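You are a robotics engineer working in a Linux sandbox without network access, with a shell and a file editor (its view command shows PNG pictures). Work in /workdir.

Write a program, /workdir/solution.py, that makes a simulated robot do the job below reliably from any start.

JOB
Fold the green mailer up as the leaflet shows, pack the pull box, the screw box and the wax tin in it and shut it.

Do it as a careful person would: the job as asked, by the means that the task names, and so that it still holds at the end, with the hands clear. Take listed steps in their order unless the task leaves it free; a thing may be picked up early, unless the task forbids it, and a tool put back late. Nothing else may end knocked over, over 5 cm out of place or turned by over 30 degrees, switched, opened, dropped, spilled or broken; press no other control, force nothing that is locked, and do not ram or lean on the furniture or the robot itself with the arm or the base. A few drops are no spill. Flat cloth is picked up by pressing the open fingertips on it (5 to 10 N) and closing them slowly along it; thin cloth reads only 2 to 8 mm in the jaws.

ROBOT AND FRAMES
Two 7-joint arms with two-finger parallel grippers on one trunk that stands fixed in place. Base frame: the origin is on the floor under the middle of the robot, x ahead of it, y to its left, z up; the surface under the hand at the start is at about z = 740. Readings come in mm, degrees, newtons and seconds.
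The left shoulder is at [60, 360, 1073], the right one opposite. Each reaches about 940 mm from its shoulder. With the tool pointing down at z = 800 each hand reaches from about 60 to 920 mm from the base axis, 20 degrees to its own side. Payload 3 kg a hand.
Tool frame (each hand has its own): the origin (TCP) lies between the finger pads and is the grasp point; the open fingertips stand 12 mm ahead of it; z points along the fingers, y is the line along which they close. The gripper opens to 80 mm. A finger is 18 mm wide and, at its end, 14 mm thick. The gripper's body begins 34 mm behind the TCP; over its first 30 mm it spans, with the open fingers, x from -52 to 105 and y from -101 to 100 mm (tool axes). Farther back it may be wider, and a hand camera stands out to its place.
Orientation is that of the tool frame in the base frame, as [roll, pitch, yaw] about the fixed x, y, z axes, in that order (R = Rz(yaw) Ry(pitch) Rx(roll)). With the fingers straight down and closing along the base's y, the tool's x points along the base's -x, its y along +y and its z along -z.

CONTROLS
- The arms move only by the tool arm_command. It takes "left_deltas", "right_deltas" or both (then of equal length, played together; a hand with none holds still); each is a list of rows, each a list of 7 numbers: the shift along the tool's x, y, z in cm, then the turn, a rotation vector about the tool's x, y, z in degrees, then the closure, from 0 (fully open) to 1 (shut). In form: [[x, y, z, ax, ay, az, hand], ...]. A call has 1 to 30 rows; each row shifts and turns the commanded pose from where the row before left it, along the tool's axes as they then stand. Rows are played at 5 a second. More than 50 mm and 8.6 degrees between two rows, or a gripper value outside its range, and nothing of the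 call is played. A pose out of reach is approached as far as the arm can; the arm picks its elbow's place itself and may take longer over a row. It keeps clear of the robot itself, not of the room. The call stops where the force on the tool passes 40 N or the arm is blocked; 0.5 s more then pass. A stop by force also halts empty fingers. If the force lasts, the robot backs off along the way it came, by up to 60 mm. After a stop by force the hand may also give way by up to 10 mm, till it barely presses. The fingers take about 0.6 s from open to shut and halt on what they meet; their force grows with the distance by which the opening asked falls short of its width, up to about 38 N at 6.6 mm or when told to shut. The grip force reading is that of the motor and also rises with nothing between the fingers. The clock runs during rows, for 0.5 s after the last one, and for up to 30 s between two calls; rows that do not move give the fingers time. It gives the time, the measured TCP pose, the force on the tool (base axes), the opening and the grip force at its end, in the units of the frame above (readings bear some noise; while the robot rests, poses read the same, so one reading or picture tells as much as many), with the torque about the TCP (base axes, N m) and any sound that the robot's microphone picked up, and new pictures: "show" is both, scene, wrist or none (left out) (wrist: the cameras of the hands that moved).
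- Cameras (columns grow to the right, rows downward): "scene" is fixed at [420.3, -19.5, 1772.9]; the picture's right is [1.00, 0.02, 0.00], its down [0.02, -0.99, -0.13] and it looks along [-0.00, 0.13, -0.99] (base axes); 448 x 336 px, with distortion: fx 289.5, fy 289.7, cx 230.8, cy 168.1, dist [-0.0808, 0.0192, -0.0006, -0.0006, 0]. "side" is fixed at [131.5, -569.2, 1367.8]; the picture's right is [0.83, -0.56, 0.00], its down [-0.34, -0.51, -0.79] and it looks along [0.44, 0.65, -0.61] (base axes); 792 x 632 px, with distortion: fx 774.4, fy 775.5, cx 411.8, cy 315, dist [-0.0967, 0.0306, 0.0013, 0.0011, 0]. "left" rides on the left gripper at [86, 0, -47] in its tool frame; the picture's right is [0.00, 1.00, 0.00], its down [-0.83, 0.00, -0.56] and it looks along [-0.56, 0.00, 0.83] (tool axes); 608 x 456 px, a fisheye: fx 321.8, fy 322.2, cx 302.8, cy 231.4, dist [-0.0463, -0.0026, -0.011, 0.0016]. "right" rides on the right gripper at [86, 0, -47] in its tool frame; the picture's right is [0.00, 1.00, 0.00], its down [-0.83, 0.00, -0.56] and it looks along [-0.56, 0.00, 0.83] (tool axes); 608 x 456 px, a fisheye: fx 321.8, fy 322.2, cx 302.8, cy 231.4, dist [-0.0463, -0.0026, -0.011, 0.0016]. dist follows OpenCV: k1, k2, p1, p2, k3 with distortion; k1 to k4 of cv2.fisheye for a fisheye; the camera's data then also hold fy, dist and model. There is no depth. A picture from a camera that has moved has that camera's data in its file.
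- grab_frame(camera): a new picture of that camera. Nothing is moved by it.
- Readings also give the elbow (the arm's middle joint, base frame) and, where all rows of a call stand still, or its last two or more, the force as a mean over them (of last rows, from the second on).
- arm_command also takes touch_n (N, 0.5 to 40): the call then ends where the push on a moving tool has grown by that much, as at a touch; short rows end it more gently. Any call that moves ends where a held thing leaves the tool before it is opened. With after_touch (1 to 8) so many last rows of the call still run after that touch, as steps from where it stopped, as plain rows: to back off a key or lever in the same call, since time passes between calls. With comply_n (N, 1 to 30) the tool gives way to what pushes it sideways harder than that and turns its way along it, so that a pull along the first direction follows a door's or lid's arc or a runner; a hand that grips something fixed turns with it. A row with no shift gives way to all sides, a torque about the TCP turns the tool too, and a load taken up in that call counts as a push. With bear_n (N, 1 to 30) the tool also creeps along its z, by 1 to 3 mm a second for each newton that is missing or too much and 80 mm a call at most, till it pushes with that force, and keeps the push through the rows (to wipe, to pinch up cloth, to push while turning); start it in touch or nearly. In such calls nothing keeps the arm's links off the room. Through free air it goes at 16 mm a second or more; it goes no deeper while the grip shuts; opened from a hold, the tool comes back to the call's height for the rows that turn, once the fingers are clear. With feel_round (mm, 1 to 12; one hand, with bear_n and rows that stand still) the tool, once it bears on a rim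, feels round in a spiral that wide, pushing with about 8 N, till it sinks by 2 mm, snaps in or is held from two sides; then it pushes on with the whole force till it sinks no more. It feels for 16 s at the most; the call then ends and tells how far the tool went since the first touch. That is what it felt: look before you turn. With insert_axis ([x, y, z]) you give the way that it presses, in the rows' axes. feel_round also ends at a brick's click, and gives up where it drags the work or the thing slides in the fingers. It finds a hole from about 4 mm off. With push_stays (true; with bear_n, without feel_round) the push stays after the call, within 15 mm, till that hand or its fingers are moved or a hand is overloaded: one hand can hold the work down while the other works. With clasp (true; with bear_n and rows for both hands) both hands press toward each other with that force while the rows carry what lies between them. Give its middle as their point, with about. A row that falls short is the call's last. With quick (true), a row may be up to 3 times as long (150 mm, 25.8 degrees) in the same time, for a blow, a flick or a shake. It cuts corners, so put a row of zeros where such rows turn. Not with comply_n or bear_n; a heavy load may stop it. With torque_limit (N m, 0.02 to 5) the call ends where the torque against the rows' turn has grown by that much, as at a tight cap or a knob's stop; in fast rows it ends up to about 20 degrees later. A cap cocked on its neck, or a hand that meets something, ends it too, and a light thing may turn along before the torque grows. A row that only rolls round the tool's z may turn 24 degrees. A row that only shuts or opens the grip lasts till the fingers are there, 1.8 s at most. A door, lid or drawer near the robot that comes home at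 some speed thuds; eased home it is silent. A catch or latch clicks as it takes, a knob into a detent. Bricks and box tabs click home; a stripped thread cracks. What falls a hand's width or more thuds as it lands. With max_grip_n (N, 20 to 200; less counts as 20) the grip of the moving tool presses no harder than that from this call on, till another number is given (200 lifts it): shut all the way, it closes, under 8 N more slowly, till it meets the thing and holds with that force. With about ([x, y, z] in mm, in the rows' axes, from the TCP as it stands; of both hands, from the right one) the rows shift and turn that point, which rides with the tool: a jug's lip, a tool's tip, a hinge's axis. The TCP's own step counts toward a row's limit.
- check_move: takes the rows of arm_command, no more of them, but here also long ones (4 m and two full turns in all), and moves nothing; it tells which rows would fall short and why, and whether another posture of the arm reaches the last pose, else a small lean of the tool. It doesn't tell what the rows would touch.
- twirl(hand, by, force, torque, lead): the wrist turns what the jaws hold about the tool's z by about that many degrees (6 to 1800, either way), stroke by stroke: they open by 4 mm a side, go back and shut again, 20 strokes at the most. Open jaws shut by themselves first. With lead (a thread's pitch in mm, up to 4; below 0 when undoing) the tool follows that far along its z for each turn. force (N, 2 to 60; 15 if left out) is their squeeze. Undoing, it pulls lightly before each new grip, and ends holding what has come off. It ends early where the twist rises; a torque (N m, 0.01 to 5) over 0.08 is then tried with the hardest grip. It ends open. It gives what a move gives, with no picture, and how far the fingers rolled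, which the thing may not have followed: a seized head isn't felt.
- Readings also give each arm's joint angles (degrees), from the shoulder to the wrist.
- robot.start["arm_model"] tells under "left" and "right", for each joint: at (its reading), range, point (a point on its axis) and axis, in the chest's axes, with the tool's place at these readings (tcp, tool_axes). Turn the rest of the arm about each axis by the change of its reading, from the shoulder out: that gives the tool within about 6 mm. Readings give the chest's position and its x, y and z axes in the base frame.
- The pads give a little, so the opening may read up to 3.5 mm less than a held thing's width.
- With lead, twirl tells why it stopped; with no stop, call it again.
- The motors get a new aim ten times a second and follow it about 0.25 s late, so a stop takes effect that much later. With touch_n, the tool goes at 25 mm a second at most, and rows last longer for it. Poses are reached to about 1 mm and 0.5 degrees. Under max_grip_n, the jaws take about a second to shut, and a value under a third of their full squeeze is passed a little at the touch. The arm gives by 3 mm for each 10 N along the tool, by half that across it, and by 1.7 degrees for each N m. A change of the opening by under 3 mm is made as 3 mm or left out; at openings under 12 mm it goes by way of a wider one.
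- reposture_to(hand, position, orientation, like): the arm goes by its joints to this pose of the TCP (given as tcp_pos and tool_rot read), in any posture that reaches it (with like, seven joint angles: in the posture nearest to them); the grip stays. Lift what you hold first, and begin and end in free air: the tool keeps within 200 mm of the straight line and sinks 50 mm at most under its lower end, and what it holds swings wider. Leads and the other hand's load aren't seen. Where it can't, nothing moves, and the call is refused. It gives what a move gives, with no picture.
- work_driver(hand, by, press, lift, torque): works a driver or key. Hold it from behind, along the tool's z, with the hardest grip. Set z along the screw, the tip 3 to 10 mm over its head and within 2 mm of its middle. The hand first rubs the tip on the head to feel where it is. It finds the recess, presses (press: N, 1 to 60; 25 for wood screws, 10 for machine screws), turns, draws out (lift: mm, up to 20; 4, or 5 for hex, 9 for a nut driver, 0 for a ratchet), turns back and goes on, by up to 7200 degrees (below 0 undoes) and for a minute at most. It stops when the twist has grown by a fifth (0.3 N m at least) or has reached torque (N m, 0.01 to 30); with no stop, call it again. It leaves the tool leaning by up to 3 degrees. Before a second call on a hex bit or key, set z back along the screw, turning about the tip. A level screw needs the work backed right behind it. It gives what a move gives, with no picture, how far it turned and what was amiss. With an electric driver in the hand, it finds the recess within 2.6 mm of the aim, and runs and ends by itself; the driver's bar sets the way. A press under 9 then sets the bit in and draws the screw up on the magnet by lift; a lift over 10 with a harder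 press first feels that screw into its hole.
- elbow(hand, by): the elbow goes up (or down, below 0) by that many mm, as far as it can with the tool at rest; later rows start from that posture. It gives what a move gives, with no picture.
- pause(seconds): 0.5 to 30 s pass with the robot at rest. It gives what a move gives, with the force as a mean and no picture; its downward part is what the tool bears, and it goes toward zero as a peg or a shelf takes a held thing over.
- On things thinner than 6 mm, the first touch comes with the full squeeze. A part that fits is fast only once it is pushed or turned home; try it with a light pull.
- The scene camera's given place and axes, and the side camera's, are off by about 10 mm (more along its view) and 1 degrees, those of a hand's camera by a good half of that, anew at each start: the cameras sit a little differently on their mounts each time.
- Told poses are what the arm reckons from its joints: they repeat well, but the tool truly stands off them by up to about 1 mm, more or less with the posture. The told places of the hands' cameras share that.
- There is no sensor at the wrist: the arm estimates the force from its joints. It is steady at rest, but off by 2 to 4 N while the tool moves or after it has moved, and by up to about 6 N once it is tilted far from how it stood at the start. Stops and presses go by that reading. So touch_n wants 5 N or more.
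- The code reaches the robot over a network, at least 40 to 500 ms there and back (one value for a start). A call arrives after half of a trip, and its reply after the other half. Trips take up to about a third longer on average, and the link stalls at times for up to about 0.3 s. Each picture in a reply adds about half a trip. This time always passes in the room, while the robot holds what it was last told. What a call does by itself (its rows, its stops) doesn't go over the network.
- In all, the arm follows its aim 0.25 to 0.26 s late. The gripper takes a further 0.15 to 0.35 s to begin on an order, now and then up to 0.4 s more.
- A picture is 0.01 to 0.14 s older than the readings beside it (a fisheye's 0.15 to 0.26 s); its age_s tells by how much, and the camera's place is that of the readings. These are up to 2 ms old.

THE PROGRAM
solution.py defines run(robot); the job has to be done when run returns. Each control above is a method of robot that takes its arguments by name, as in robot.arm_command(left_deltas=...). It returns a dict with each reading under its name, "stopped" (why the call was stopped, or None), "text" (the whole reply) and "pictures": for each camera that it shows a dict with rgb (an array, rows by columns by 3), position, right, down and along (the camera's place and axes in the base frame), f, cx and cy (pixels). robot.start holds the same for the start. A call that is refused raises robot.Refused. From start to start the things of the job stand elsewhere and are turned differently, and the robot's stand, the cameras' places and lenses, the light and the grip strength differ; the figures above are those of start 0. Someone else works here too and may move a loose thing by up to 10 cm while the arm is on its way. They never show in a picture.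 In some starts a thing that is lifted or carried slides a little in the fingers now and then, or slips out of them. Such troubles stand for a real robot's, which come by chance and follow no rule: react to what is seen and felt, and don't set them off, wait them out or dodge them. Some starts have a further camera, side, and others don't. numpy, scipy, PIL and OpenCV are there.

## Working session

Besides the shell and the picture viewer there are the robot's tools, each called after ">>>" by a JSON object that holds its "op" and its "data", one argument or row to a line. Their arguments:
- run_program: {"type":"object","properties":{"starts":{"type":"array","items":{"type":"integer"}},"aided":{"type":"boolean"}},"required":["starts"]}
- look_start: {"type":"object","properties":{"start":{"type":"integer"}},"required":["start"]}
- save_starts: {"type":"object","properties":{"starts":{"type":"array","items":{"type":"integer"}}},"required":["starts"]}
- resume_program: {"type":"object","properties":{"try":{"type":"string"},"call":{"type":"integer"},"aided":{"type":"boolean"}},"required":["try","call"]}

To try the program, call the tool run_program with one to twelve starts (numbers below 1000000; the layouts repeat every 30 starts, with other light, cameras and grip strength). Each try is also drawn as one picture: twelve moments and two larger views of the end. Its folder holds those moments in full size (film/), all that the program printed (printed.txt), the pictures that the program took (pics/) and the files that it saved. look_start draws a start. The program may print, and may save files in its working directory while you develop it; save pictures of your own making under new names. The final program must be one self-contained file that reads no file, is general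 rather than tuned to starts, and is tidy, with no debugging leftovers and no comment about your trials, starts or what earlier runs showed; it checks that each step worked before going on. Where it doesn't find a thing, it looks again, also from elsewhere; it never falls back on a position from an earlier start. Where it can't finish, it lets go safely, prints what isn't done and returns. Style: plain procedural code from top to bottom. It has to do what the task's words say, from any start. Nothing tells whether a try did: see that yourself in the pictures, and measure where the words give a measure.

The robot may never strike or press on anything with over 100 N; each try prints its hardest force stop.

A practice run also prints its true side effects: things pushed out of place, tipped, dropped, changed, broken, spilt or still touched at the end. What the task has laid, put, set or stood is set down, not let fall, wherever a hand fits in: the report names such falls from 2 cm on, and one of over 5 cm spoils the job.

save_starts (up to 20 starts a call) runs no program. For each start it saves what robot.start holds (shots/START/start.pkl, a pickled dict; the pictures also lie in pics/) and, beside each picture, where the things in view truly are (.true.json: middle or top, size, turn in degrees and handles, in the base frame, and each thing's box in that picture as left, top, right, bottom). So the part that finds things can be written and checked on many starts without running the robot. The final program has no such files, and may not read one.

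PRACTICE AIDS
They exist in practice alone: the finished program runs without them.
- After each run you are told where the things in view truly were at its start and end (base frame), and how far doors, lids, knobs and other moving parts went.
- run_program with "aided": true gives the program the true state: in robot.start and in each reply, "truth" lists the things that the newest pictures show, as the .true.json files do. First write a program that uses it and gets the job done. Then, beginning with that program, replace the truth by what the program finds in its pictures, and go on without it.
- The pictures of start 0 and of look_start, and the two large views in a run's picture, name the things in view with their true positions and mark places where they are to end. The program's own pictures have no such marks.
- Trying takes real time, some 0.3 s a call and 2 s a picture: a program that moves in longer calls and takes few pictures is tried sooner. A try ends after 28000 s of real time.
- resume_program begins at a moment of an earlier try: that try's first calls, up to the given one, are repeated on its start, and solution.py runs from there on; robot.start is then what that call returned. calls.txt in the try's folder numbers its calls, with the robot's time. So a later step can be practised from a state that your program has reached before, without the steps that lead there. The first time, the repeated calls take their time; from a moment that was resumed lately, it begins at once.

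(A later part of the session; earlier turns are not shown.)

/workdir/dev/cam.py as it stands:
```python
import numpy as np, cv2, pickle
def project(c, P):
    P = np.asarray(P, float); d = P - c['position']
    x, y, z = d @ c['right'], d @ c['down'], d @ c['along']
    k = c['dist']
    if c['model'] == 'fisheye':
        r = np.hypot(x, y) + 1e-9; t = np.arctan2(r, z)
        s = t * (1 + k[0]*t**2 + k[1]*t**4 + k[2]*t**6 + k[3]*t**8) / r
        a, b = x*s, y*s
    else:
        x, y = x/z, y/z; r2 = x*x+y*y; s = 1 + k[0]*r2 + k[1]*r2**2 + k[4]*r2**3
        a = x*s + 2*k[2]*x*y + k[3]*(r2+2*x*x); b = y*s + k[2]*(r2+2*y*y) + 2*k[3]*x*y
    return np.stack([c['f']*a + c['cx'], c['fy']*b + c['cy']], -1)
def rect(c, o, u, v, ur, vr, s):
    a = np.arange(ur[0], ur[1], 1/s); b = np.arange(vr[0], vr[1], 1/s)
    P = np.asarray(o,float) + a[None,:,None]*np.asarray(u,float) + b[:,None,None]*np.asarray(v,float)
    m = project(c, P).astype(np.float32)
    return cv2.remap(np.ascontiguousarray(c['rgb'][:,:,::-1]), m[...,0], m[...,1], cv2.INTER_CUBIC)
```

View /workdir/view/items.png

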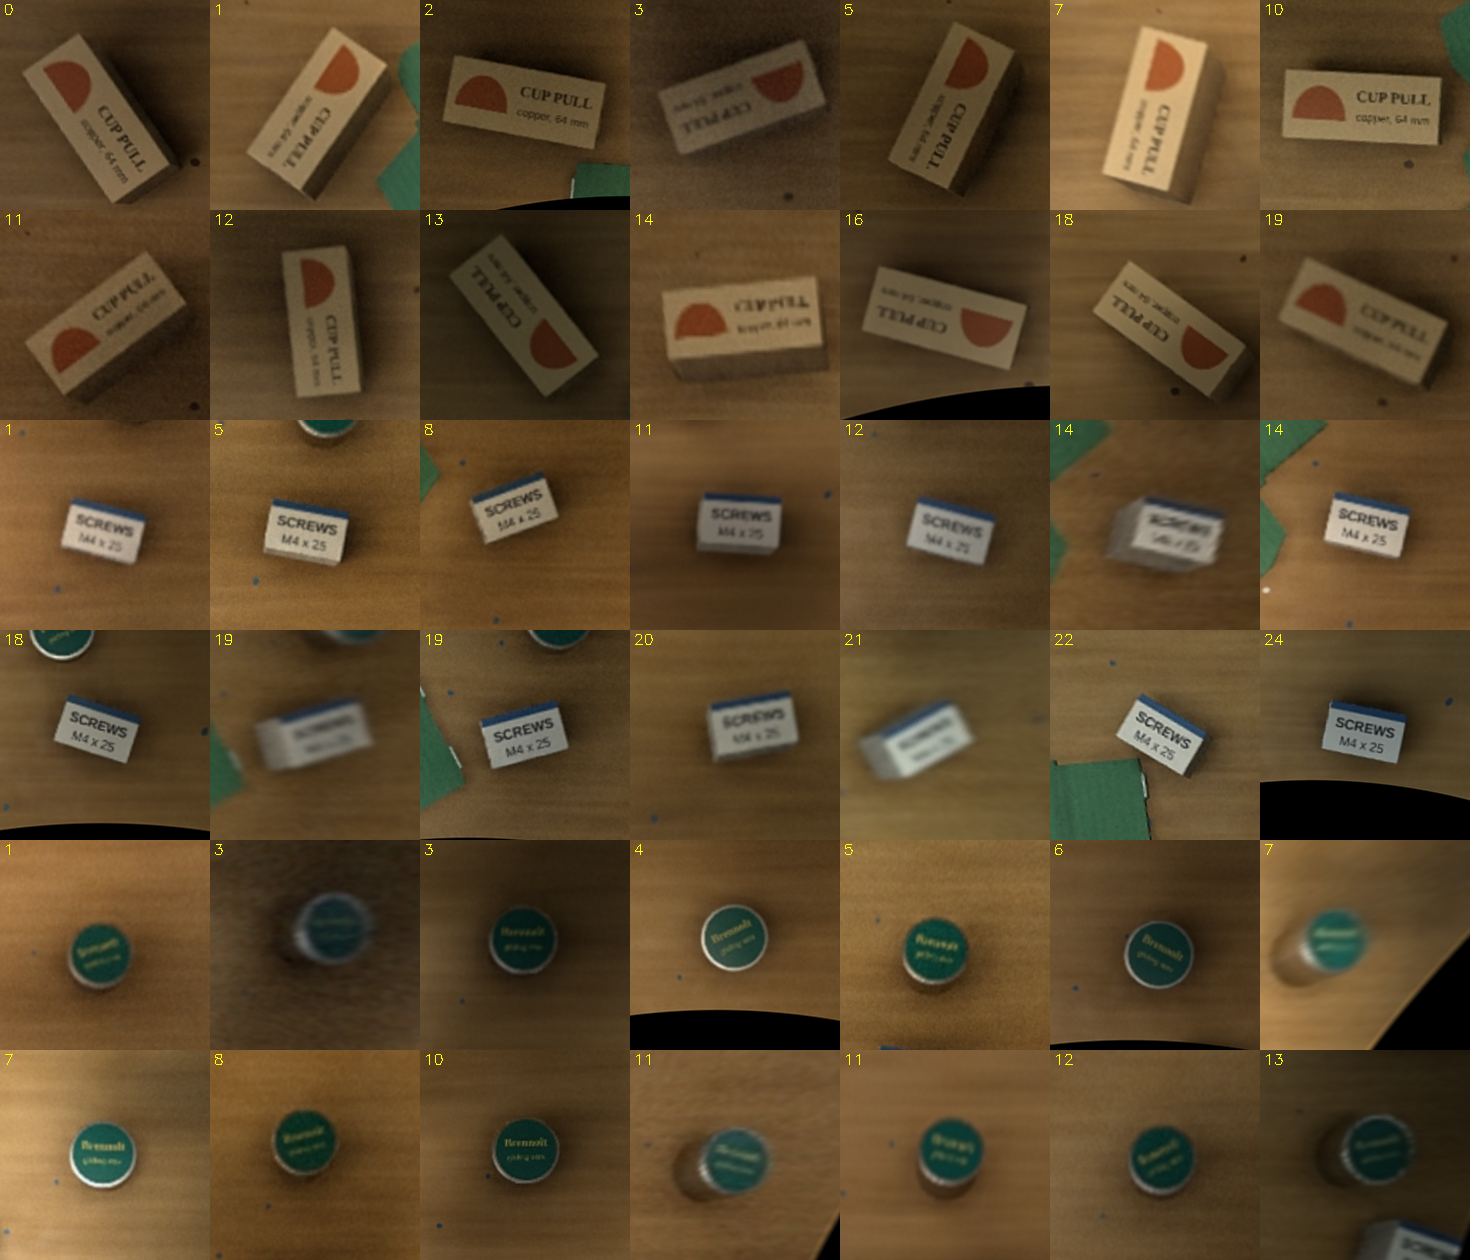

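```bash
cd /workdir; python3 - <<'E'
import sys,json,glob; sys.path.insert(0,'dev')
from cam import *
ims=[]
for i in range(5):
    d=pickle.load(open(f'runs/003_start2/blank{i}.pkl','rb')); c=d[0] if isinstance(d,tuple) else d
    if 'rgb' not in c: print(c.keys()); c=c['pictures']; c=list(c.values())[0]
    print(c['position'],c['along']); ims.append(c['rgb'][:,:,::-1])
d=pickle.load(open('runs/030_start2/tab0.pkl','rb')); ims.append(d[0]['rgb'][:,:,::-1])
cv2.imwrite('view/c.png',np.vstack([np.hstack(ims[:3]),np.hstack(ims[3:])]))
E
```

```text
[ 440.3   79.6 1101. ] [ 7.0e-04  4.1e-03 -1.0e+00]
[380.2 217.9 929.5] [ 0.004   0.0017 -1.    ]
[380.7  87.3 930.7] [ 0.0037 -0.0023 -1.    ]
[380.  -40.9 930.1] [ 0.0033 -0.0013 -1.    ]
[561.2  70.5 929.4] [ 0.0032 -0.0027 -1.    ]
```

View /workdir/view/c.png

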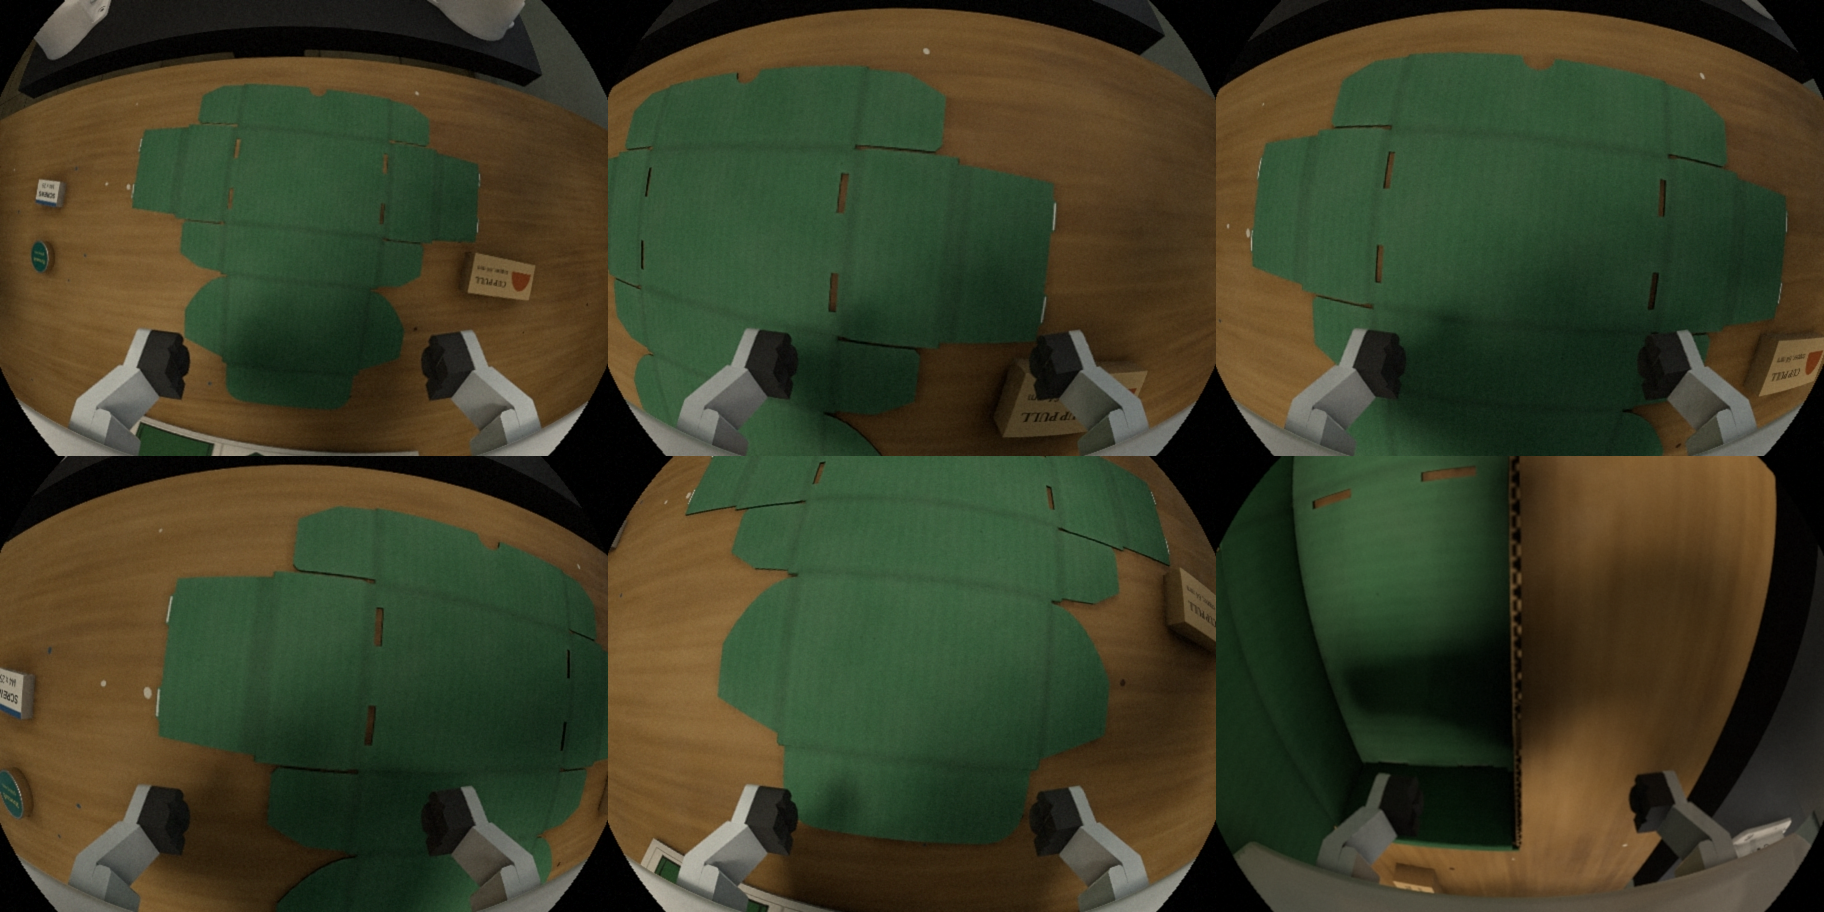

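```bash
cd /workdir; ls; ls dev; cat mk.sh; cat dev/lib.py dev/a.py dev/f.py dev/b.py
```

```text
dev
mk.sh
pics
runs
shots
solution.py
start0
view
a.py
b.py
c.py
cam.py
crop.py
f.py
g.py
geo.py
h.py
lib.py
lib0.py
mock.py
cat dev/lib.py dev/a.py dev/b.py dev/c.py dev/f.py $(ls dev/g.py dev/h.py dev/i.py 2>/dev/null) /tmp/run.py > solution.py
import numpy as np, cv2, json, pickle
from scipy.spatial.transform import Rotation as Rot
np.set_printoptions(precision=1, suppress=True, linewidth=200)
S = {'cmd': {}}
HANDS = ('left', 'right')
def rpy2R(r): return Rot.from_euler('xyz', r, degrees=True).as_matrix()
def unit(v):
    v = np.asarray(v, float); return v / np.linalg.norm(v)
def frame(z, x):
    z = unit(z); x = np.asarray(x, float); x = unit(x - z * (x @ z))
    return np.column_stack([x, np.cross(z, x), z])
def rot(axis, deg): return Rot.from_rotvec(unit(axis) * np.radians(deg)).as_matrix()
def sind(a): return np.sin(np.radians(a))
def cosd(a): return np.cos(np.radians(a))
def init(robot):
    S['robot'] = robot; S['last'] = robot.start
    for h in HANDS:
        S['cmd'][h] = (*pose(h), float(np.clip(1 - robot.start[h + '_width'] / 80, 0, 1)))
def pose(h):
    r = S['last']; return np.array(r[h + '_tcp_pos'], float), rpy2R(r[h + '_tool_rot'])
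def sync(h): S['cmd'][h] = (*pose(h), S['cmd'][h][2])
def play(paths, step=30, astep=7, **kw):
    """paths: {hand: [(p,R,g),...]} base frame, equal lengths"""
    rows = {h: [] for h in paths}
    cur = {h: S['cmd'][h] for h in paths}
    for k in range(len(next(iter(paths.values())))):
        n = 1; seg = {}
        for h in paths:
            p0, R0, g0 = cur[h]; p, R, g = paths[h][k]
            p = p0 if p is None else np.asarray(p, float); R = R0 if R is None else R; g = g0 if g is None else g
            rv = Rot.from_matrix(R0.T @ R).as_rotvec()
            n = int(max(n, np.ceil(np.linalg.norm(p - p0) / step), np.ceil(np.degrees(np.linalg.norm(rv)) / astep)))
            seg[h] = (p - p0, rv, R0, g); cur[h] = (p, R, g)
        for h, (d, rv, Rc, g) in seg.items():
            for i in range(n):
                rows[h].append([float(v) for v in (*(Rc.T @ d / n / 10), *np.degrees(rv / n), g)])
                Rc = Rc @ Rot.from_rotvec(rv / n).as_matrix()
    N = len(next(iter(rows.values())))
    for i in range(0, N, 30):
        r = S['last'] = S['robot'].arm_command(**{h + '_deltas': rows[h][i:i + 30] for h in rows}, **kw)
        odd = [l for l in r['text'].split('\n') if not l.startswith(('left_', 'right_', 'time_s', 'chest', 'truth', 'left joints', 'right joints', 'stops so far')) and l.strip()]
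        if odd and S.get('odd', 1): print('  TEXT', ' '.join(odd)[:300])
        if r['stopped']: break
        if 'out of reach' in r['text']:
            for h in HANDS: print('   ', h, r[h + '_joint angles'], r[h + '_elbow'])
            if S.get('strict', 1): raise RuntimeError('short')
    if r['stopped'] and 'held thing left' in r['stopped']:
        for h in HANDS: sync(h)
        return play({h: [cur[h]] for h in paths}, step, astep, **kw)
    for h in paths: S['cmd'][h] = cur[h]
    if r['stopped'] or 'bear_n' in kw or 'comply_n' in kw:
        if r['stopped']: print('  stopped:', r['stopped'])
        for h in (HANDS if r['stopped'] else paths): sync(h)
    return r
def go(h, p=None, R=None, g=None, **kw): return play({h: [(p, R, g)]}, **kw)
def wait(t=0.5):
    S['last'] = S['robot'].pause(seconds=t); return S['last']
# box frame
def truth(cams=('side',)):
    T = {}
    for c in cams:
        r = S['robot'].grab_frame(camera=c)
        for t in r.get('truth') or []: T[t['name'].replace('green mailer ', '')] = t
    return T
def setbox(x, y, a):
    S['o'] = np.array([x, y, 740.]); S['B'] = rot([0, 0, 1], a)
def W(p): return S['o'] + S['B'] @ np.asarray(p, float)
def bplay(paths, **kw):
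    return play({h: [(None if p is None else W(p), None if R is None else S['B'] @ R, g) for p, R, g in w] for h, w in paths.items()}, **kw)
def bgo(h, p=None, R=None, g=None, **kw): return bplay({h: [(p, R, g)]}, **kw)
def tip(pt, R, local=(0, 0, 12)):
    return np.asarray(pt, float) - R @ np.asarray(local, float)
def st(tag, hands=HANDS):
    r = S['last']; s = f"{tag} t={r['time_s']}"
    for h in hands:
        p, R = pose(h)
        s += f" | {h[0]} {S['B'].T @ (p - S['o'])} e{S['B'].T @ (p - S['cmd'][h][0])} F{S['B'].T @ np.array(r[h + '_force'])}"
    extra = [l for l in r['text'].split('\n') if 'sound' in l or 'hear' in l]
    print(s, *extra)
SHORT = {'front wall': 'FW', 'back wall': 'BW', 'lid': 'LID', 'tuck flap': 'TF'}
for s_ in ('left', 'right'):
    for n_, k_ in (('front ear', 'fe'), ('back ear', 'be'), ('outer wall', 'ow'), ('wall top', 'wt'), ('inner wall', 'iw'), ('lid wing', 'wg')):
        SHORT[f'{s_} {n_}'] = s_[0].upper() + k_
def ang(tag='', cams=('side',)):
    T = truth(cams); m = T.get('green mailer')
    print('   ', tag, m and (m['centre'], m['yaw'], m['tilt']), ' '.join(f"{k}={T[n]['now']:.0f}" for n, k in SHORT.items() if n in T and abs(T[n]['now']) > 0.5))
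    return T
def lean(head, b, side=0):
    """tool x heading (deg, box frame); fingertip swung toward tool +x by b, toward tool +y by side"""
    R = frame([0, 0, -1], [cosd(head), sind(head), 0])
    return R @ rot([0, 1, 0], b) @ rot([1, 0, 0], -side)
def now():
    T = {t['name'].replace('green mailer ', ''): t for t in S['last'].get('truth') or []}; m = T.get('green mailer')
    return f"{m and (m['centre'], m['yaw'], m['tilt'])} " + ' '.join(f"{k}={T[n]['now']:.1f}" for n, k in SHORT.items() if n in T and abs(T[n]['now']) > 0.9 and k not in S.get('quiet', ()))
def s1(tag, h):
    r = S['last']; p, R = pose(h)
    extra = [l for l in r['text'].split('\n') if 'sound' in l or 'hear' in l]
    print(tag, S['B'].T @ (p - S['o']), 'F', S['B'].T @ np.array(r[h + '_force']), now(), *extra)
def s2(tag, h):
    r = S['last']; p, R = pose(h)
    extra = [l for l in r['text'].split('\n') if 'sound' in l or 'hear' in l]
    print(tag, 'e', S['B'].T @ (p - S['cmd'][h][0]), 'F', S['B'].T @ np.array(r[h + '_force']), 'w', r[h + '_width'], r[h + '_grip_force'], now(), *extra)
UP = np.array([0, 0, 1.])
def angle_of(k):
    for t in S['last'].get('truth') or []:
        if SHORT.get(t['name'].replace('green mailer ', '')) == k: return t['now']
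def rebox(cams=('side',)):
    T = truth(cams); m = T['green mailer']; c = m['centre']
    a = m['yaw'] + 90
    for n, sg in (('left outer wall', 1), ('right outer wall', -1)):
        pass
    setbox(c[0], c[1], a); print('   box', c, a, ' '.join(f"{k}={T[n]['now']:.0f}" for n, k in SHORT.items() if n in T and abs(T[n]['now']) > 0.5))
    return T

def s3(tag, h):
    r = S['last']; p, R = pose(h); o = 'left' if h == 'right' else 'right'
    extra = [l for l in r['text'].split('\n') if 'sound' in l or 'hear' in l]
    print(tag, 'e', S['B'].T @ (p - S['cmd'][h][0]), 'w', r[h + '_width'], r[h + '_grip_force'], 'Fo', S['B'].T @ np.array(r[o + '_force']), now(), *extra)
def camlook(campos, target, down):
    campos = np.array(campos, float); a = unit(np.array(target, float) - campos)
    d = np.array(down, float); d = unit(d - a * (d @ a))
    R = Rot.from_matrix(np.column_stack([np.cross(d, a), d, a]) @ np.column_stack([[0, 1, 0], [-.829, 0, -.559], [-.559, 0, .829]]).T).as_matrix()
    return campos - R @ np.array([86, 0, -47.]), R
def snap(cam, name):
    r = S['robot'].grab_frame(camera=cam)
    if 'pictures' in r: pickle.dump((r['pictures'][cam], r.get('truth')), open(name + '.pkl', 'wb'))

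LIKE = {'left': [10, 0, 0, 135, 0, 45, 10], 'right': [10, 0, 0, 135, 0, 45, 10]}
def sgn(h): return 1 if h == 'left' else -1
def ready(h, R=None, p=None, g=None):
    """box-frame pose reached by the joints, in the posture nearest to elbow-up"""
    R = S['B'] @ (lean(180, 0) if R is None else R); p = W([70, 280 * sgn(h), 210] if p is None else p)
    if 'Mock' in str(S['robot']):
        S['robot'].P[h][:2] = [p, R]; S['last'] = S['robot'].reply(); S['cmd'][h] = (p, R, S['cmd'][h][2])
    else:
        q = pose(h)[0]
        if q[2] < 900: go(h, [q[0], q[1], 920])
        r = S['last'] = S['robot'].reposture_to(hand=h, position=[float(v) for v in p], orientation=[float(v) for v in Rot.from_matrix(R).as_euler('xyz', degrees=True)], like=LIKE[h])
        S['cmd'][h] = (p, R, S['cmd'][h][2])
        if S.get('jt'): print('  ready', h, pose(h)[0] - p, r[h + '_joint angles'], r[h + '_elbow'])
    if g is not None: go(h, g=g)
def jt(h):
    r = S['last']
    if h + '_elbow' in r: print('   jt', h, r[h + '_joint angles'], r[h + '_elbow'])
T = (-9, 0, 12)
def RW(a, sv): return frame([cosd(a), 0, -sind(a)], [0, sv, 0])
def stage_a(H, L, sv):
    RH = lean(180, 42); V = 62 * sv; VH = 45 * sv
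    s = np.sign(RW(90, sv)[:, 1] @ [-1, 0, 0]); w0 = 76; A = (0, s * w0 / 2, 12); RR = RW(87.5, sv)
    bplay({H: [(tip([78, VH, 120], RH, T), RH, 0.1), (tip([78, VH, 10], RH, T), RH, None)],
           L: [(tip([-124, V, 150], RR, A), RR, 1 - w0 / 80), (tip([-124, V, 10], RR, A), RR, None)]})
    bgo(H, tip([78, VH, -2], RH, T), step=1.5)
    I = 6.3
    def at(a, i, dz=0):
        r = 171 - i
        return tip([56.5 - r * cosd(a), V, .6 + r * sind(a) + 6 * min(a / 12, 1) * cosd(a) + dz], RR, A) + [6 * min(a / 12, 1) * sind(a), 0, 0], RR, None
    bplay({L: [at(0, -6, .7), at(0, I, .7)]}, step=2); s3('push', L)
    bplay({L: [at(0, I, -3)]}, step=1.5)
    bplay({L: [at(b, I - b / 60) for b in range(1, 44, 3)]}, step=4); s3('lift', L)
    wait(5)
    bplay({L: [at(b, I - b / 60) for b in range(40, 27, -3)] + [at(20, 3), at(14, 2), at(14, -25)]}, step=6); s3('off', L)
    a = angle_of('BW') or 0
    if a < 8: return False
    w1 = 40; A1 = (0, s * w1 / 2, 0)
    def fork(a, r=171, ra=45): return tip([56.5 - r * cosd(a), V, 1.5 + r * sind(a)], RW(ra, sv), A1), RW(ra, sv), 1 - w1 / 80
    bplay({L: [fork(a - 3, 200), fork(a - 3, 168)] + [fork(b, 168, max(45, b)) for b in range(20, 51, 5)]}, step=15); s3('fork', L)
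    def grip(a, r=159, g=None): return np.array([56.5 - r * cosd(a), V, 1.5 + r * sind(a)]), RW(a, sv), g
    bplay({L: [grip(55), grip(55, g=1.)]}, step=10); wait(); s3('grip', L)
    bplay({H: [(tip([78, VH, 15], RH, T), RH, None)]}, step=3)
    bplay({H: [(tip([150, VH, 90], RH, T), RH, None), (tip([200, -150 * sv, 150], RH, T), RH, None)]})
    setbox(420, 0, 0)
    bplay({L: [grip(55)]}, step=15); s3('moved', L)
    RS = lean(180 - 90 * sv, 42)
    bplay({H: [(tip([180, -45 * sv, 100], RS, T), RS, .17), (tip([180, -45 * sv, 10], RS, T), RS, None)]}); bgo(H, tip([180, -45 * sv, -1.5], RS, T), step=1.5); s1('hold', H)
    bplay({L: [grip(b, 158.5) for b in range(60, 106, 5)]}, step=15); s3('105', L)
    bplay({H: [(tip([180, -45 * sv, 15], RS, T), RS, None)]}, step=3)
    bplay({H: [(tip([200, -300 * sv, 150], RS, T), RS, None)]}); s3('free', L)
    for a0, a1 in ((110, 125), (130, 135), (140, 145)):
        bplay({L: [grip(b, 158.5) for b in range(a0, a1 + 1, 5)]}, step=15); s3(f'{a1}', L); print(S['B'].T @ np.array(S['last'][L + '_force']))
    wait(25); s3('dwell', L)
    bplay({L: [grip(b, 159.5) for b in range(140, 84, -5)]}, step=15); s3('85', L)
    def fold(b, a, dz=0):
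        hinge = np.array([56.5 - 113 * cosd(b), V, 1.5 + 113 * sind(b) + dz])
        return hinge + 46 * np.array([-cosd(a), 0, sind(a)]), RW(a, sv), None
    bplay({L: [grip(b, 159.5) for b in range(80, 54, -5)]}, step=15); s3('55', L)
    bplay({L: [fold(b, 55) for b in range(50, -1, -5)]}, step=15); s3('flat', L)
    bplay({L: [fold(0, 90, -1)]}, step=5, astep=3); s3('F90', L); ang()
    return True
def set_front(H, L, sv):
    """L grips the front wall on side sv; H presses the base; L overbends the wall and takes it again"""
    RH = lean(180, 7); ph = np.array([11, -88 * sv, 13.])
    S['skip'] = ('FW', 'base', 'Low', 'Row')
    bplay({H: [(ph + [0, -60 * sv, 150], RH, 0.), (ph + [0, 0, 100], RH, 0.), (ph + [0, 0, 10], RH, 0.)]}); bgo(H, ph + [0, 0, -3.5], step=1.5); s1('hold', H)
    p, R, _ = holdpose(sv, dz=3)
    bplay({L: [(p, R, .5)] * 3 + [(p + [-15, 0, 0], R, None), (p + [-35, 0, 30], R, None)]}, step=10); s3('let go', L); fold(FW=48)
    RR = lean(180, -28); V = 42 * sv; g = 1 - 50 / 80
    def at(a, r=46): return touch([-56.5 - r * cosd(a), V, 1.5 + r * sind(a)], [-sind(a), 0, -cosd(a)], RR), RR, None
    bplay({L: [([-150, 130 * sv, 120], R, g), ([-150, 130 * sv, 120], RR, g), ([-150, V, 60], RR, g), at(32)]}); s3('front', L)
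    bplay({L: [at(a) for a in range(40, 121, 10)]}, step=10); s3('120', L)
    for a in (135, 145, 152, 158):
        bplay({L: [at(a)]}, step=4); s1(a, L)
    wait(20); s1('dwell', L); fold(FW=85)
    bplay({L: [at(a) for a in range(150, 59, -10)] + [([-150, V, 60], RR, g)]}, step=10); s3('back', L)
    bplay({L: [([-150, 130 * sv, 120], RR, g), ([-150, 130 * sv, 120], R, g), (p + [-3, 0, 40], R, g), (p + [-3, 0, -8], R, g)]}); s3('over', L)
    p, R, _ = holdpose(sv, r=49)
    bplay({L: [(p, R, g), (p, R, 1.)]}); wait(); s3('grip', L)
    bplay({H: [(ph + [0, 0, 10], RH, 0.)]}, step=3)
    bplay({H: [(ph + [0, 0, 100], RH, 0.), (ph + [-40, -120 * sv, 150], RH, 0.)]}); s3('off', L)
def touch(P, n, R, c=(0, 0, 12), half=(9, 14)):
    """TCP place at which the fingertip face centred on c just touches the plane through P with normal n."""
    n = np.asarray(n, float); m = R.T @ n
    return np.asarray(P, float) + n * (1.5 + half[0] * abs(m[0]) + half[1] * abs(m[1])) - R @ np.asarray(c, float)
def fold(**k): S.setdefault('fold', {}).update(k)
def ears(K, s):
    k = 'L' if s > 0 else 'R'
    S['skip'] = (k + 'be', k + 'fe', 'FW')
    w = 36; c = (0, -s * (w / 2 + 7), 12)
    RF = lean(180, 0, -22 * s)
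    def fe(e, r=42, w=42): return touch([-56.5 + r * sind(e), s * (90 + r * cosd(e)), w], [-cosd(e), s * sind(e), 0], RF, c, (9, 7)), RF, None
    bplay({K: [(tip([0, s * 200, 150], RF, c), RF, 1 - w / 80), (tip([-105, s * 135, 90], RF, c), RF, None), fe(-55)]}); s3('fe-15', K)
    bplay({K: [fe(e) for e in range(-45, 91, 15)]}, step=10); s3('fe90', K)
    bplay({K: [fe(e) for e in range(100, 146, 9)]}, step=10); s3('fe145', K); wait(20); fold(**{k + 'fe': 85})
    bplay({K: [fe(e) for e in range(135, 59, -15)] + [(tip([-20, s * 160, 80], RF, c), RF, None)]}, step=15); s3('released', K)
    RS = lean(180 + 90 * s, 65)
    def be(e, r, w, R, **kw): return touch([56.5 - r * sind(e), s * (90 + r * cosd(e)), w], [cosd(e), s * sind(e), 0], R, **kw), R, None
    bplay({K: [(tip([0, s * 200, 120], RF), RF, 1.), (tip([100, s * 200, 60], RS), RS, 1.), (tip([100, s * 180, 36], RS), RS, 1.), (tip([100, s * 133, 36], RS), RS, 1.)]}, step=25); s3('behind', K)
    bplay({K: [(tip([60, s * 133, 36], RS), RS, 1.)]}, step=10); s3('be0', K)
    bplay({K: [be(e, 44, 36, RS) for e in range(20, 51, 10)]}, step=10); s3('be50', K)
    bplay({K: [be(e, 44, 36, RS) for e in range(60, 91, 10)]}, step=10); s3('be90', K); fold(**{k + 'be': 45})
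    bplay({K: [be(e, 44, 36, RS) for e in (70, 50)] + [(tip([40, s * 170, 45], RS), RS, None)]}, step=15); s3('released', K)
    RB = lean(180, -26, -15 * s)
    bplay({K: [(tip([0, s * 220, 120], RS), RS, None), (tip([-10, s * 170, 90], RB, c), RB, 1 - w / 80), (tip([35, s * 148, 36], RB, c), RB, None)]}); s3('again', K)
    bplay({K: [be(e, 44, 36, RB, c=c, half=(9, 7)) for e in range(50, 101, 10)]}, step=10); s3('be100', K)
    bplay({K: [be(e, 44, 36, RB, c=c, half=(9, 7)) for e in range(110, 147, 9)]}, step=10); s3('be150', K); wait(20); fold(**{k + 'be': 85})
    bplay({K: [be(e, 44, 36, RB, c=c, half=(9, 7)) for e in range(135, 59, -15)] + [(tip([10, s * 180, 100], RB, c), RB, None)]}, step=15); s3('released', K)
```

```bash
cd /workdir; cat dev/c.py dev/g.py dev/h.py; cat /tmp/run.py
```

```text
def holdpose(sv, tilt=0, a=90, dz=0, V=64, r=None):
    r = r or S.get('r', 54)
    p = np.array([-56.5 - r * cosd(a), V * sv, 1.5 + r * sind(a) + dz]); o = np.array([56.5, 0, 0]); Q = rot([0, 1, 0], tilt)
    return o + Q @ (p - o), Q @ RW(a, sv), None
def sidepose(s, t, roll):
    """leaning outward by t; roll 0: camera on top, roll 90: camera in front"""
    z = np.array([0, -s * sind(t), -cosd(t)]); top = np.array([0, -s * cosd(t), sind(t)])
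    return frame(z, cosd(roll) * top + sind(roll) * np.array([-1, 0, 0]))
def raise_side(K, H, s):
    k = 'L' if s > 0 else 'R'
    S['skip'] = (k + 'ow', k + 'iw', k + 'wt', 'FW')
    R0 = sidepose(s, 46, 0); U = -32
    def at(a, R, u=U, r=108, **kw): return touch([u, s * (93.5 + r * cosd(a)), 1.5 + r * sind(a)], [0, s * sind(a), -cosd(a)], R, **kw), R, None
    low = tip([U, s * 232, 2], R0, (-9, 0, 12))
    bplay({K: [(low + [0, 0, 100], R0, 1.), (low, R0, 1.)], H: [holdpose(-s, 0), holdpose(-s, 18)]}); s3('tilted', K)
    bplay({K: [(low + [0, -s * 15, 0], R0, 1.), (low + [0, -s * 20, 10], R0, 1.), at(22, R0, r=112)], H: [holdpose(-s, 18), holdpose(-s, 18), holdpose(-s, 12)]}, step=5); s3('under', K)
    bplay({K: [at(30, R0, r=110), at(35, R0)], H: [holdpose(-s, 0, dz=2), holdpose(-s, 0, dz=-1)]}, step=5); s3('35', K)
    bplay({K: [at(a, sidepose(s, 46 - 16 * f, 90 * f), U * (1 - .8 * f)) for a, f in zip(np.linspace(40, 80, 9), np.linspace(0, 1, 9))]}, step=10); s3('80', K)
def push_lid(H, sv):
    p, R, _ = holdpose(sv, dz=3); g = 1 - 60 / 80
    bplay({H: [(p, R, g)] * 4 + [(p + [0, 0, 60], R, None)]}, step=10); s3('let go', H)
    bplay({H: [([-20, 60 * sv, 250], R, None), ([122, 50 * sv, 250], R, None), ([122, 50 * sv, 202], R, None)]}); s3('behind', H)
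    bplay({H: [([80, 50 * sv, 210], R, None), ([18, 50 * sv, 212], R, None)]}, step=8); s3('pushed', H); fold(BW=90)
def roll_side(K, H, s, first=True, skip=False):
    k = 'L' if s > 0 else 'R'; fold(**{k + 'ow': 90})
    U = -6
    def over(f, t, o, out=0):
        c = (0, -s * (o / 2 + 7), 12)
        R = sidepose(s, t, 90); h = np.array([U, s * (93.5 - 7 * sind(f / 2)), 61 + 7 * cosd(f / 2)])
        d = np.array([0, -s * sind(f), cosd(f)]); n = np.array([0, s * cosd(f), sind(f)])
        p = touch(h + 44 * d, n, R, c, (9, 7))
        gap = s * (p + R @ [0, s * o / 2, 12])[1] - 95.5 - out
        if gap < 0 and f > 30 or f > 70: p = p + d * gap / sind(f)
        return p, R, 1 - o / 80
    if not skip:
        bplay({K: [over(-22, 30, 50)]}, step=3); s3('open', K)
        bplay({K: [over(f, 35, 50, 6) for f in range(-15, 66, 10)]}, step=6); s3('f65', K); fold(**{k + 'wt': 50, k + 'iw': 30})
        bplay({K: [over(72, 35, 50, 5), over(80, 35, 50, 2), over(88, 33, 50)]}, step=4); s3('f88', K)
    if first: push_lid(H, -s); s3('switched', K)
    else:
        p, R, _ = holdpose(-s, dz=3); bplay({H: [(p, R, .5)] * 4 + [(p + [0, 0, 60], R, None), (p + [-30, -150 * s, 120], R, None)]}, step=15)
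    bplay({K: [over(95, 28, 44), over(100, 24, 38)]}, step=4); s3('f100', K); fold(**{k + 'wt': 90, k + 'iw': 60})
    for fs, t in (((110, 120), 16), ((130, 137), 8), ((144,), 3)):
        bplay({K: [over(f, t, 38) for f in fs]}, step=4); s3(f'f{fs[-1]}', K)
    seat(K, s, U)
def seat(K, s, U):
    R = sidepose(s, 0, 90)
    for w, z in ((30, 34), (24, 29), (24, 25.5)):
        bplay({K: [([U, s * (95.5 - w / 2), z], R, 1 - w / 80)] * 2}, step=2); s1(f'w{w}', K)
    bplay({K: [([U, s * 87, 25.5], R, 1 - 16 / 80)] * 2}); s1('w16', K)
    bplay({K: [([U, s * 90, 25.5], R, 1.)] * 3}); s1('shut', K)
    bplay({K: [([U, s * 90, 25.5], R, .6)] * 3}); s1('opened', K)
    bplay({K: [([U, s * 90, 90], R, .6), ([U - 30, s * 220, 150], R, .6)]}); s3('up', K)
def take_front(H, sv):
    p, R, _ = holdpose(sv)
    bplay({H: [(p + [-10, 100 * sv, 120], R, .5), (p + [-5, 0, 60], R, None), (p, R, None), (p, R, 1.)]}); wait()
    bplay({H: [holdpose(sv, dz=-3)]}, step=2); s3('taken', H)
def tray():
    fold(FW=90, BW=90, **{k + n: a for k in 'LR' for n, a in (('fe', 90), ('be', 90), ('ow', 90), ('wt', 90), ('iw', 90))})
    S['quiet'] = [k + n for k in 'LR' for n in ('fe', 'be', 'ow', 'wt', 'iw')]
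def hold_front(H, sv, V=26):
    S['skip'] = ('FW',)
    p, R, _ = holdpose(sv, V=V, r=45); ready(H, R)
    bplay({H: [(p + [-20, 190 * sv, 100], R, .5), (p + [-50, 90 * sv, 70], R, .5), (p + [-50, 0, 60], R, None), (p + [-12, 0, 50], R, None), (p + [-5, 0, 0], R, None), (p, R, 1.)]}); wait()
    bplay({H: [(p + [0, 0, -4], R, None)]}, step=2); s3('taken', H); jt(H)
def drop_front(H, sv, V=26):
    p, R, _ = holdpose(sv, V=V, r=45)
    bplay({H: [(p, R, None), (p, R, .5), (p + [-5, 0, 50], R, None), (p + [-50, 0, 60], R, None), (p + [-50, 90 * sv, 70], R, None), (p + [-20, 190 * sv, 100], R, None), (p + [80, 240 * sv, 140], R, None)]}, step=20); s3('let go', H)
def wing(K, s, top=162):
    k = 'L' if s > 0 else 'R'; S['skip'] = (k + 'wg', 'FW')
    R = sidepose(s, 65, 90); o = 30
    c = (0, (o / 2 + 7) * (1 if R[2, 1] < 0 else -1), 12)
    def at(e, r=42, w=125):
        Q = rot(UP, s * np.interp(e, [90, 150], [0, 15])) @ R
        return touch([56.5 - r * sind(e), s * (82 + r * cosd(e)), w], [cosd(e), s * sind(e), 0], Q, c, (9, 7)), Q, None
    ready(K, R)
    bplay({K: [(tip([0, s * 220, 150], R, c), R, 1 - o / 80), (tip([85, s * 200, 125], R, c), R, None), at(-25)]}); s3('behind', K)
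    for es in ((0, 15, 30, 45, 60, 75, 90), (105, 120, 130, 140), (148, 155, top)):
        bplay({K: [at(e) for e in es]}, step=8); s3(f'wing {es[-1]}', K)
    wait(20); fold(**{k + 'wg': 90}); jt(K)
    bplay({K: [at(e) for e in range(140, 59, -15)] + [(tip([0, s * 220, 150], R, c), R, None)]}, step=15); s3('released', K)
def side_grip(s, dz=0): return np.array([-29, 90 * s, 52 + dz]), lean(180, -38), None
def hold_side(H, s):
    S['skip'] = ('Lwt', 'Rwt', 'Low', 'Row', 'Liw', 'Riw', 'TF', 'Lfe', 'Rfe')
    p, R, _ = side_grip(s); R0 = lean(180, 0); ready(H, R0)
    bplay({H: [(p + [-20, 140 * s, 60], R0, .45), (p + [-28, 50 * s, 50], R0, None), (p + [-20, 0, 40], R, None), (p, R, None), (p, R, 1.)]})
    bplay({H: [side_grip(s, -3)]}, step=2); s3('side', H); jt(H)
def drop_side(H, s):
    p, R, _ = side_grip(s)
    bplay({H: [(p, R, None), (p, R, .6), (p + [-20, 0, 27], R, None), (p + [-22, 55 * s, 30], lean(180, -25), None), (p + [-15, 140 * s, 55], lean(180, 0), None), (p + [80, 200 * s, 130], None, None)]}, step=20); s3('let go', H)
def flap_at(a, f, sv, r=42, dz=0):
    crease = np.array([56.5 - 109.5 * sind(a), 35 * sv, 60.5 + 109.5 * cosd(a) + dz])
    return crease + r * np.array([-sind(a + f), 0, cosd(a + f)]), rot([0, 1, 0], -(a + f)) @ RW(90, sv), None
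def flap(K, sv):
    R = RW(90, sv); at = lambda a, f, r=42: flap_at(a, f, sv, r)
    ready(K, R)
    bplay({K: [([0, 220 * sv, 260], R, .4), at(0, 0, 90), at(0, 0), (None, None, 1.)]}); s3('flap', K); jt(K)
    for a in (-30, -60, -90, -100, -110):
        bplay({K: [at(a + d, -a - d) for d in ((25, 20, 15, 10, 5, 0) if a > -95 else (5, 0))]}, step=10); s3(f'lid {a}', K); print('   F', S['B'].T @ np.array(S['last'][K + '_force']), S['last'][K + '_torque'])
    wait(20)
    bplay({K: [at(a, -a) for a in range(-105, -59, 5)]}, step=10); s3('back', K)
    bplay({K: [(None, None, .5), at(-60, 60, 110), ([100, 250 * sv, 230], R, None)]}); s3('free', K)
def dirn(t): return np.array([-sind(t), 0, cosd(t)])
def close_lid(K, H):
    s = sgn(H); V = -35 * s; O = 42; D = 30
    R0 = RW(90, -s); ys = np.sign(R0[:, 1] @ [-1, 0, 0])
    def crease(a): return np.array([56.5, V, 60.5]) + 109.5 * dirn(a)
    def at(a, f, pitch):
        R = rot([0, 1, 0], -pitch) @ R0; e = 14 if a + f - 90 < pitch else 0
        P = crease(a) + (D + e) * dirn(a + f) + 1.5 * dirn(a + f - 90)
        return tip(P, R, (0, ys * (O / 2 + e), 12)), R, 1 - O / 80
    hold_side(H, s); ready(K, R0)
    S['skip'] = ('TF', 'LID', 'Lwt', 'Rwt', 'Low', 'Row', 'Liw', 'Riw', 'Lfe', 'Rfe', 'BW')
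    p, R, g = at(-60, 35, -15)
    bplay({K: [([150, -200 * s, 230], R0, g), (p + [0, 0, 70], R, g), (p, R, g)]}); s3('behind', K)
    bplay({K: [at(-60, 60, -15), at(-58, 75, -15), at(-52, 88, -15)]}, step=6); s3('touch', K)
    for aa in ((-45, -37, -30), (-22, -15, -7, 0), (5, 10, 15)):
        fold(LID=aa[-1], TF=88); bplay({K: [at(a, 88, np.interp(a, [-30, 18], [-15, 0])) for a in aa]}, step=8); s3(f'a {aa[-1]}', K)
    jt(K); drop_side(H, s)
    for aa in ((22, 29, 36), (42, 48)):
        fold(LID=aa[-1]); bplay({K: [at(a, 88, np.interp(a, [18, 48], [0, 15])) for a in aa]}, step=8); s3(f'a {aa[-1]}', K)
    RB = lean(180, 45); E = (9, 0, 12); ready(H, RB, [130, 260 * s, 150], 0.)
    bplay({H: [(tip([100, 150 * s, 90], RB, E), RB, 0.), (tip([85, 20 * s, 52], RB, E), RB, 0.)]}); bgo(H, tip([57.5, 20 * s, 52], RB, E), step=4); s3('backstop', H); jt(H)
    for a, f in ((52, 98), (56, 107), (60, 110), (64, 110), (68, 106)):
        fold(LID=a, TF=f); bplay({K: [at(a, f, np.interp(a, [48, 64], [15, 22]))]}, step=3); s3(f'a {a} {f}', K)
    def on(a, pitch, o):
        R = rot([0, 1, 0], -pitch) @ R0
        return tip(crease(a) - 31 * dirn(a) + 1.5 * dirn(a - 90), R, (0, -ys * o / 2, 12)), R, 1 - o / 80
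    bplay({K: [on(68, 22, o) for o in range(44, 81, 6)]}, step=3); s3('opened', K)
    for a in (76, 84, 90, 93):
        fold(LID=a, TF=90); bplay({K: [on(a, np.interp(a, [68, 90], [22, 10]), 80)]}, step=3); s1(f'a {a}', K)
    wait(20)
    bplay({H: [(tip([85, 20 * s, 52], RB, E), RB, 0.), (tip([100, 250 * s, 120], RB, E), RB, 0.)]})
    p, R, g = on(90, 10, 80)
    for dz in (3, 8, 20, 60):
        bplay({K: [(p + [0, 0, dz], R, g)]}, step=3); s1(f'up {dz}', K)
    bplay({K: [(p + [50, -200 * s, 150], R, g)]})
def run(robot):
    init(robot); setbox(412, 1, 0); tray(); fold(Rwg=86, Lwg=88, LID=-60, TF=60); S['jt'] = 1; S['quiet'] += ['FW']
    close_lid('right', 'left'); wait(10)
    if 'Mock' not in str(robot): ang()
```

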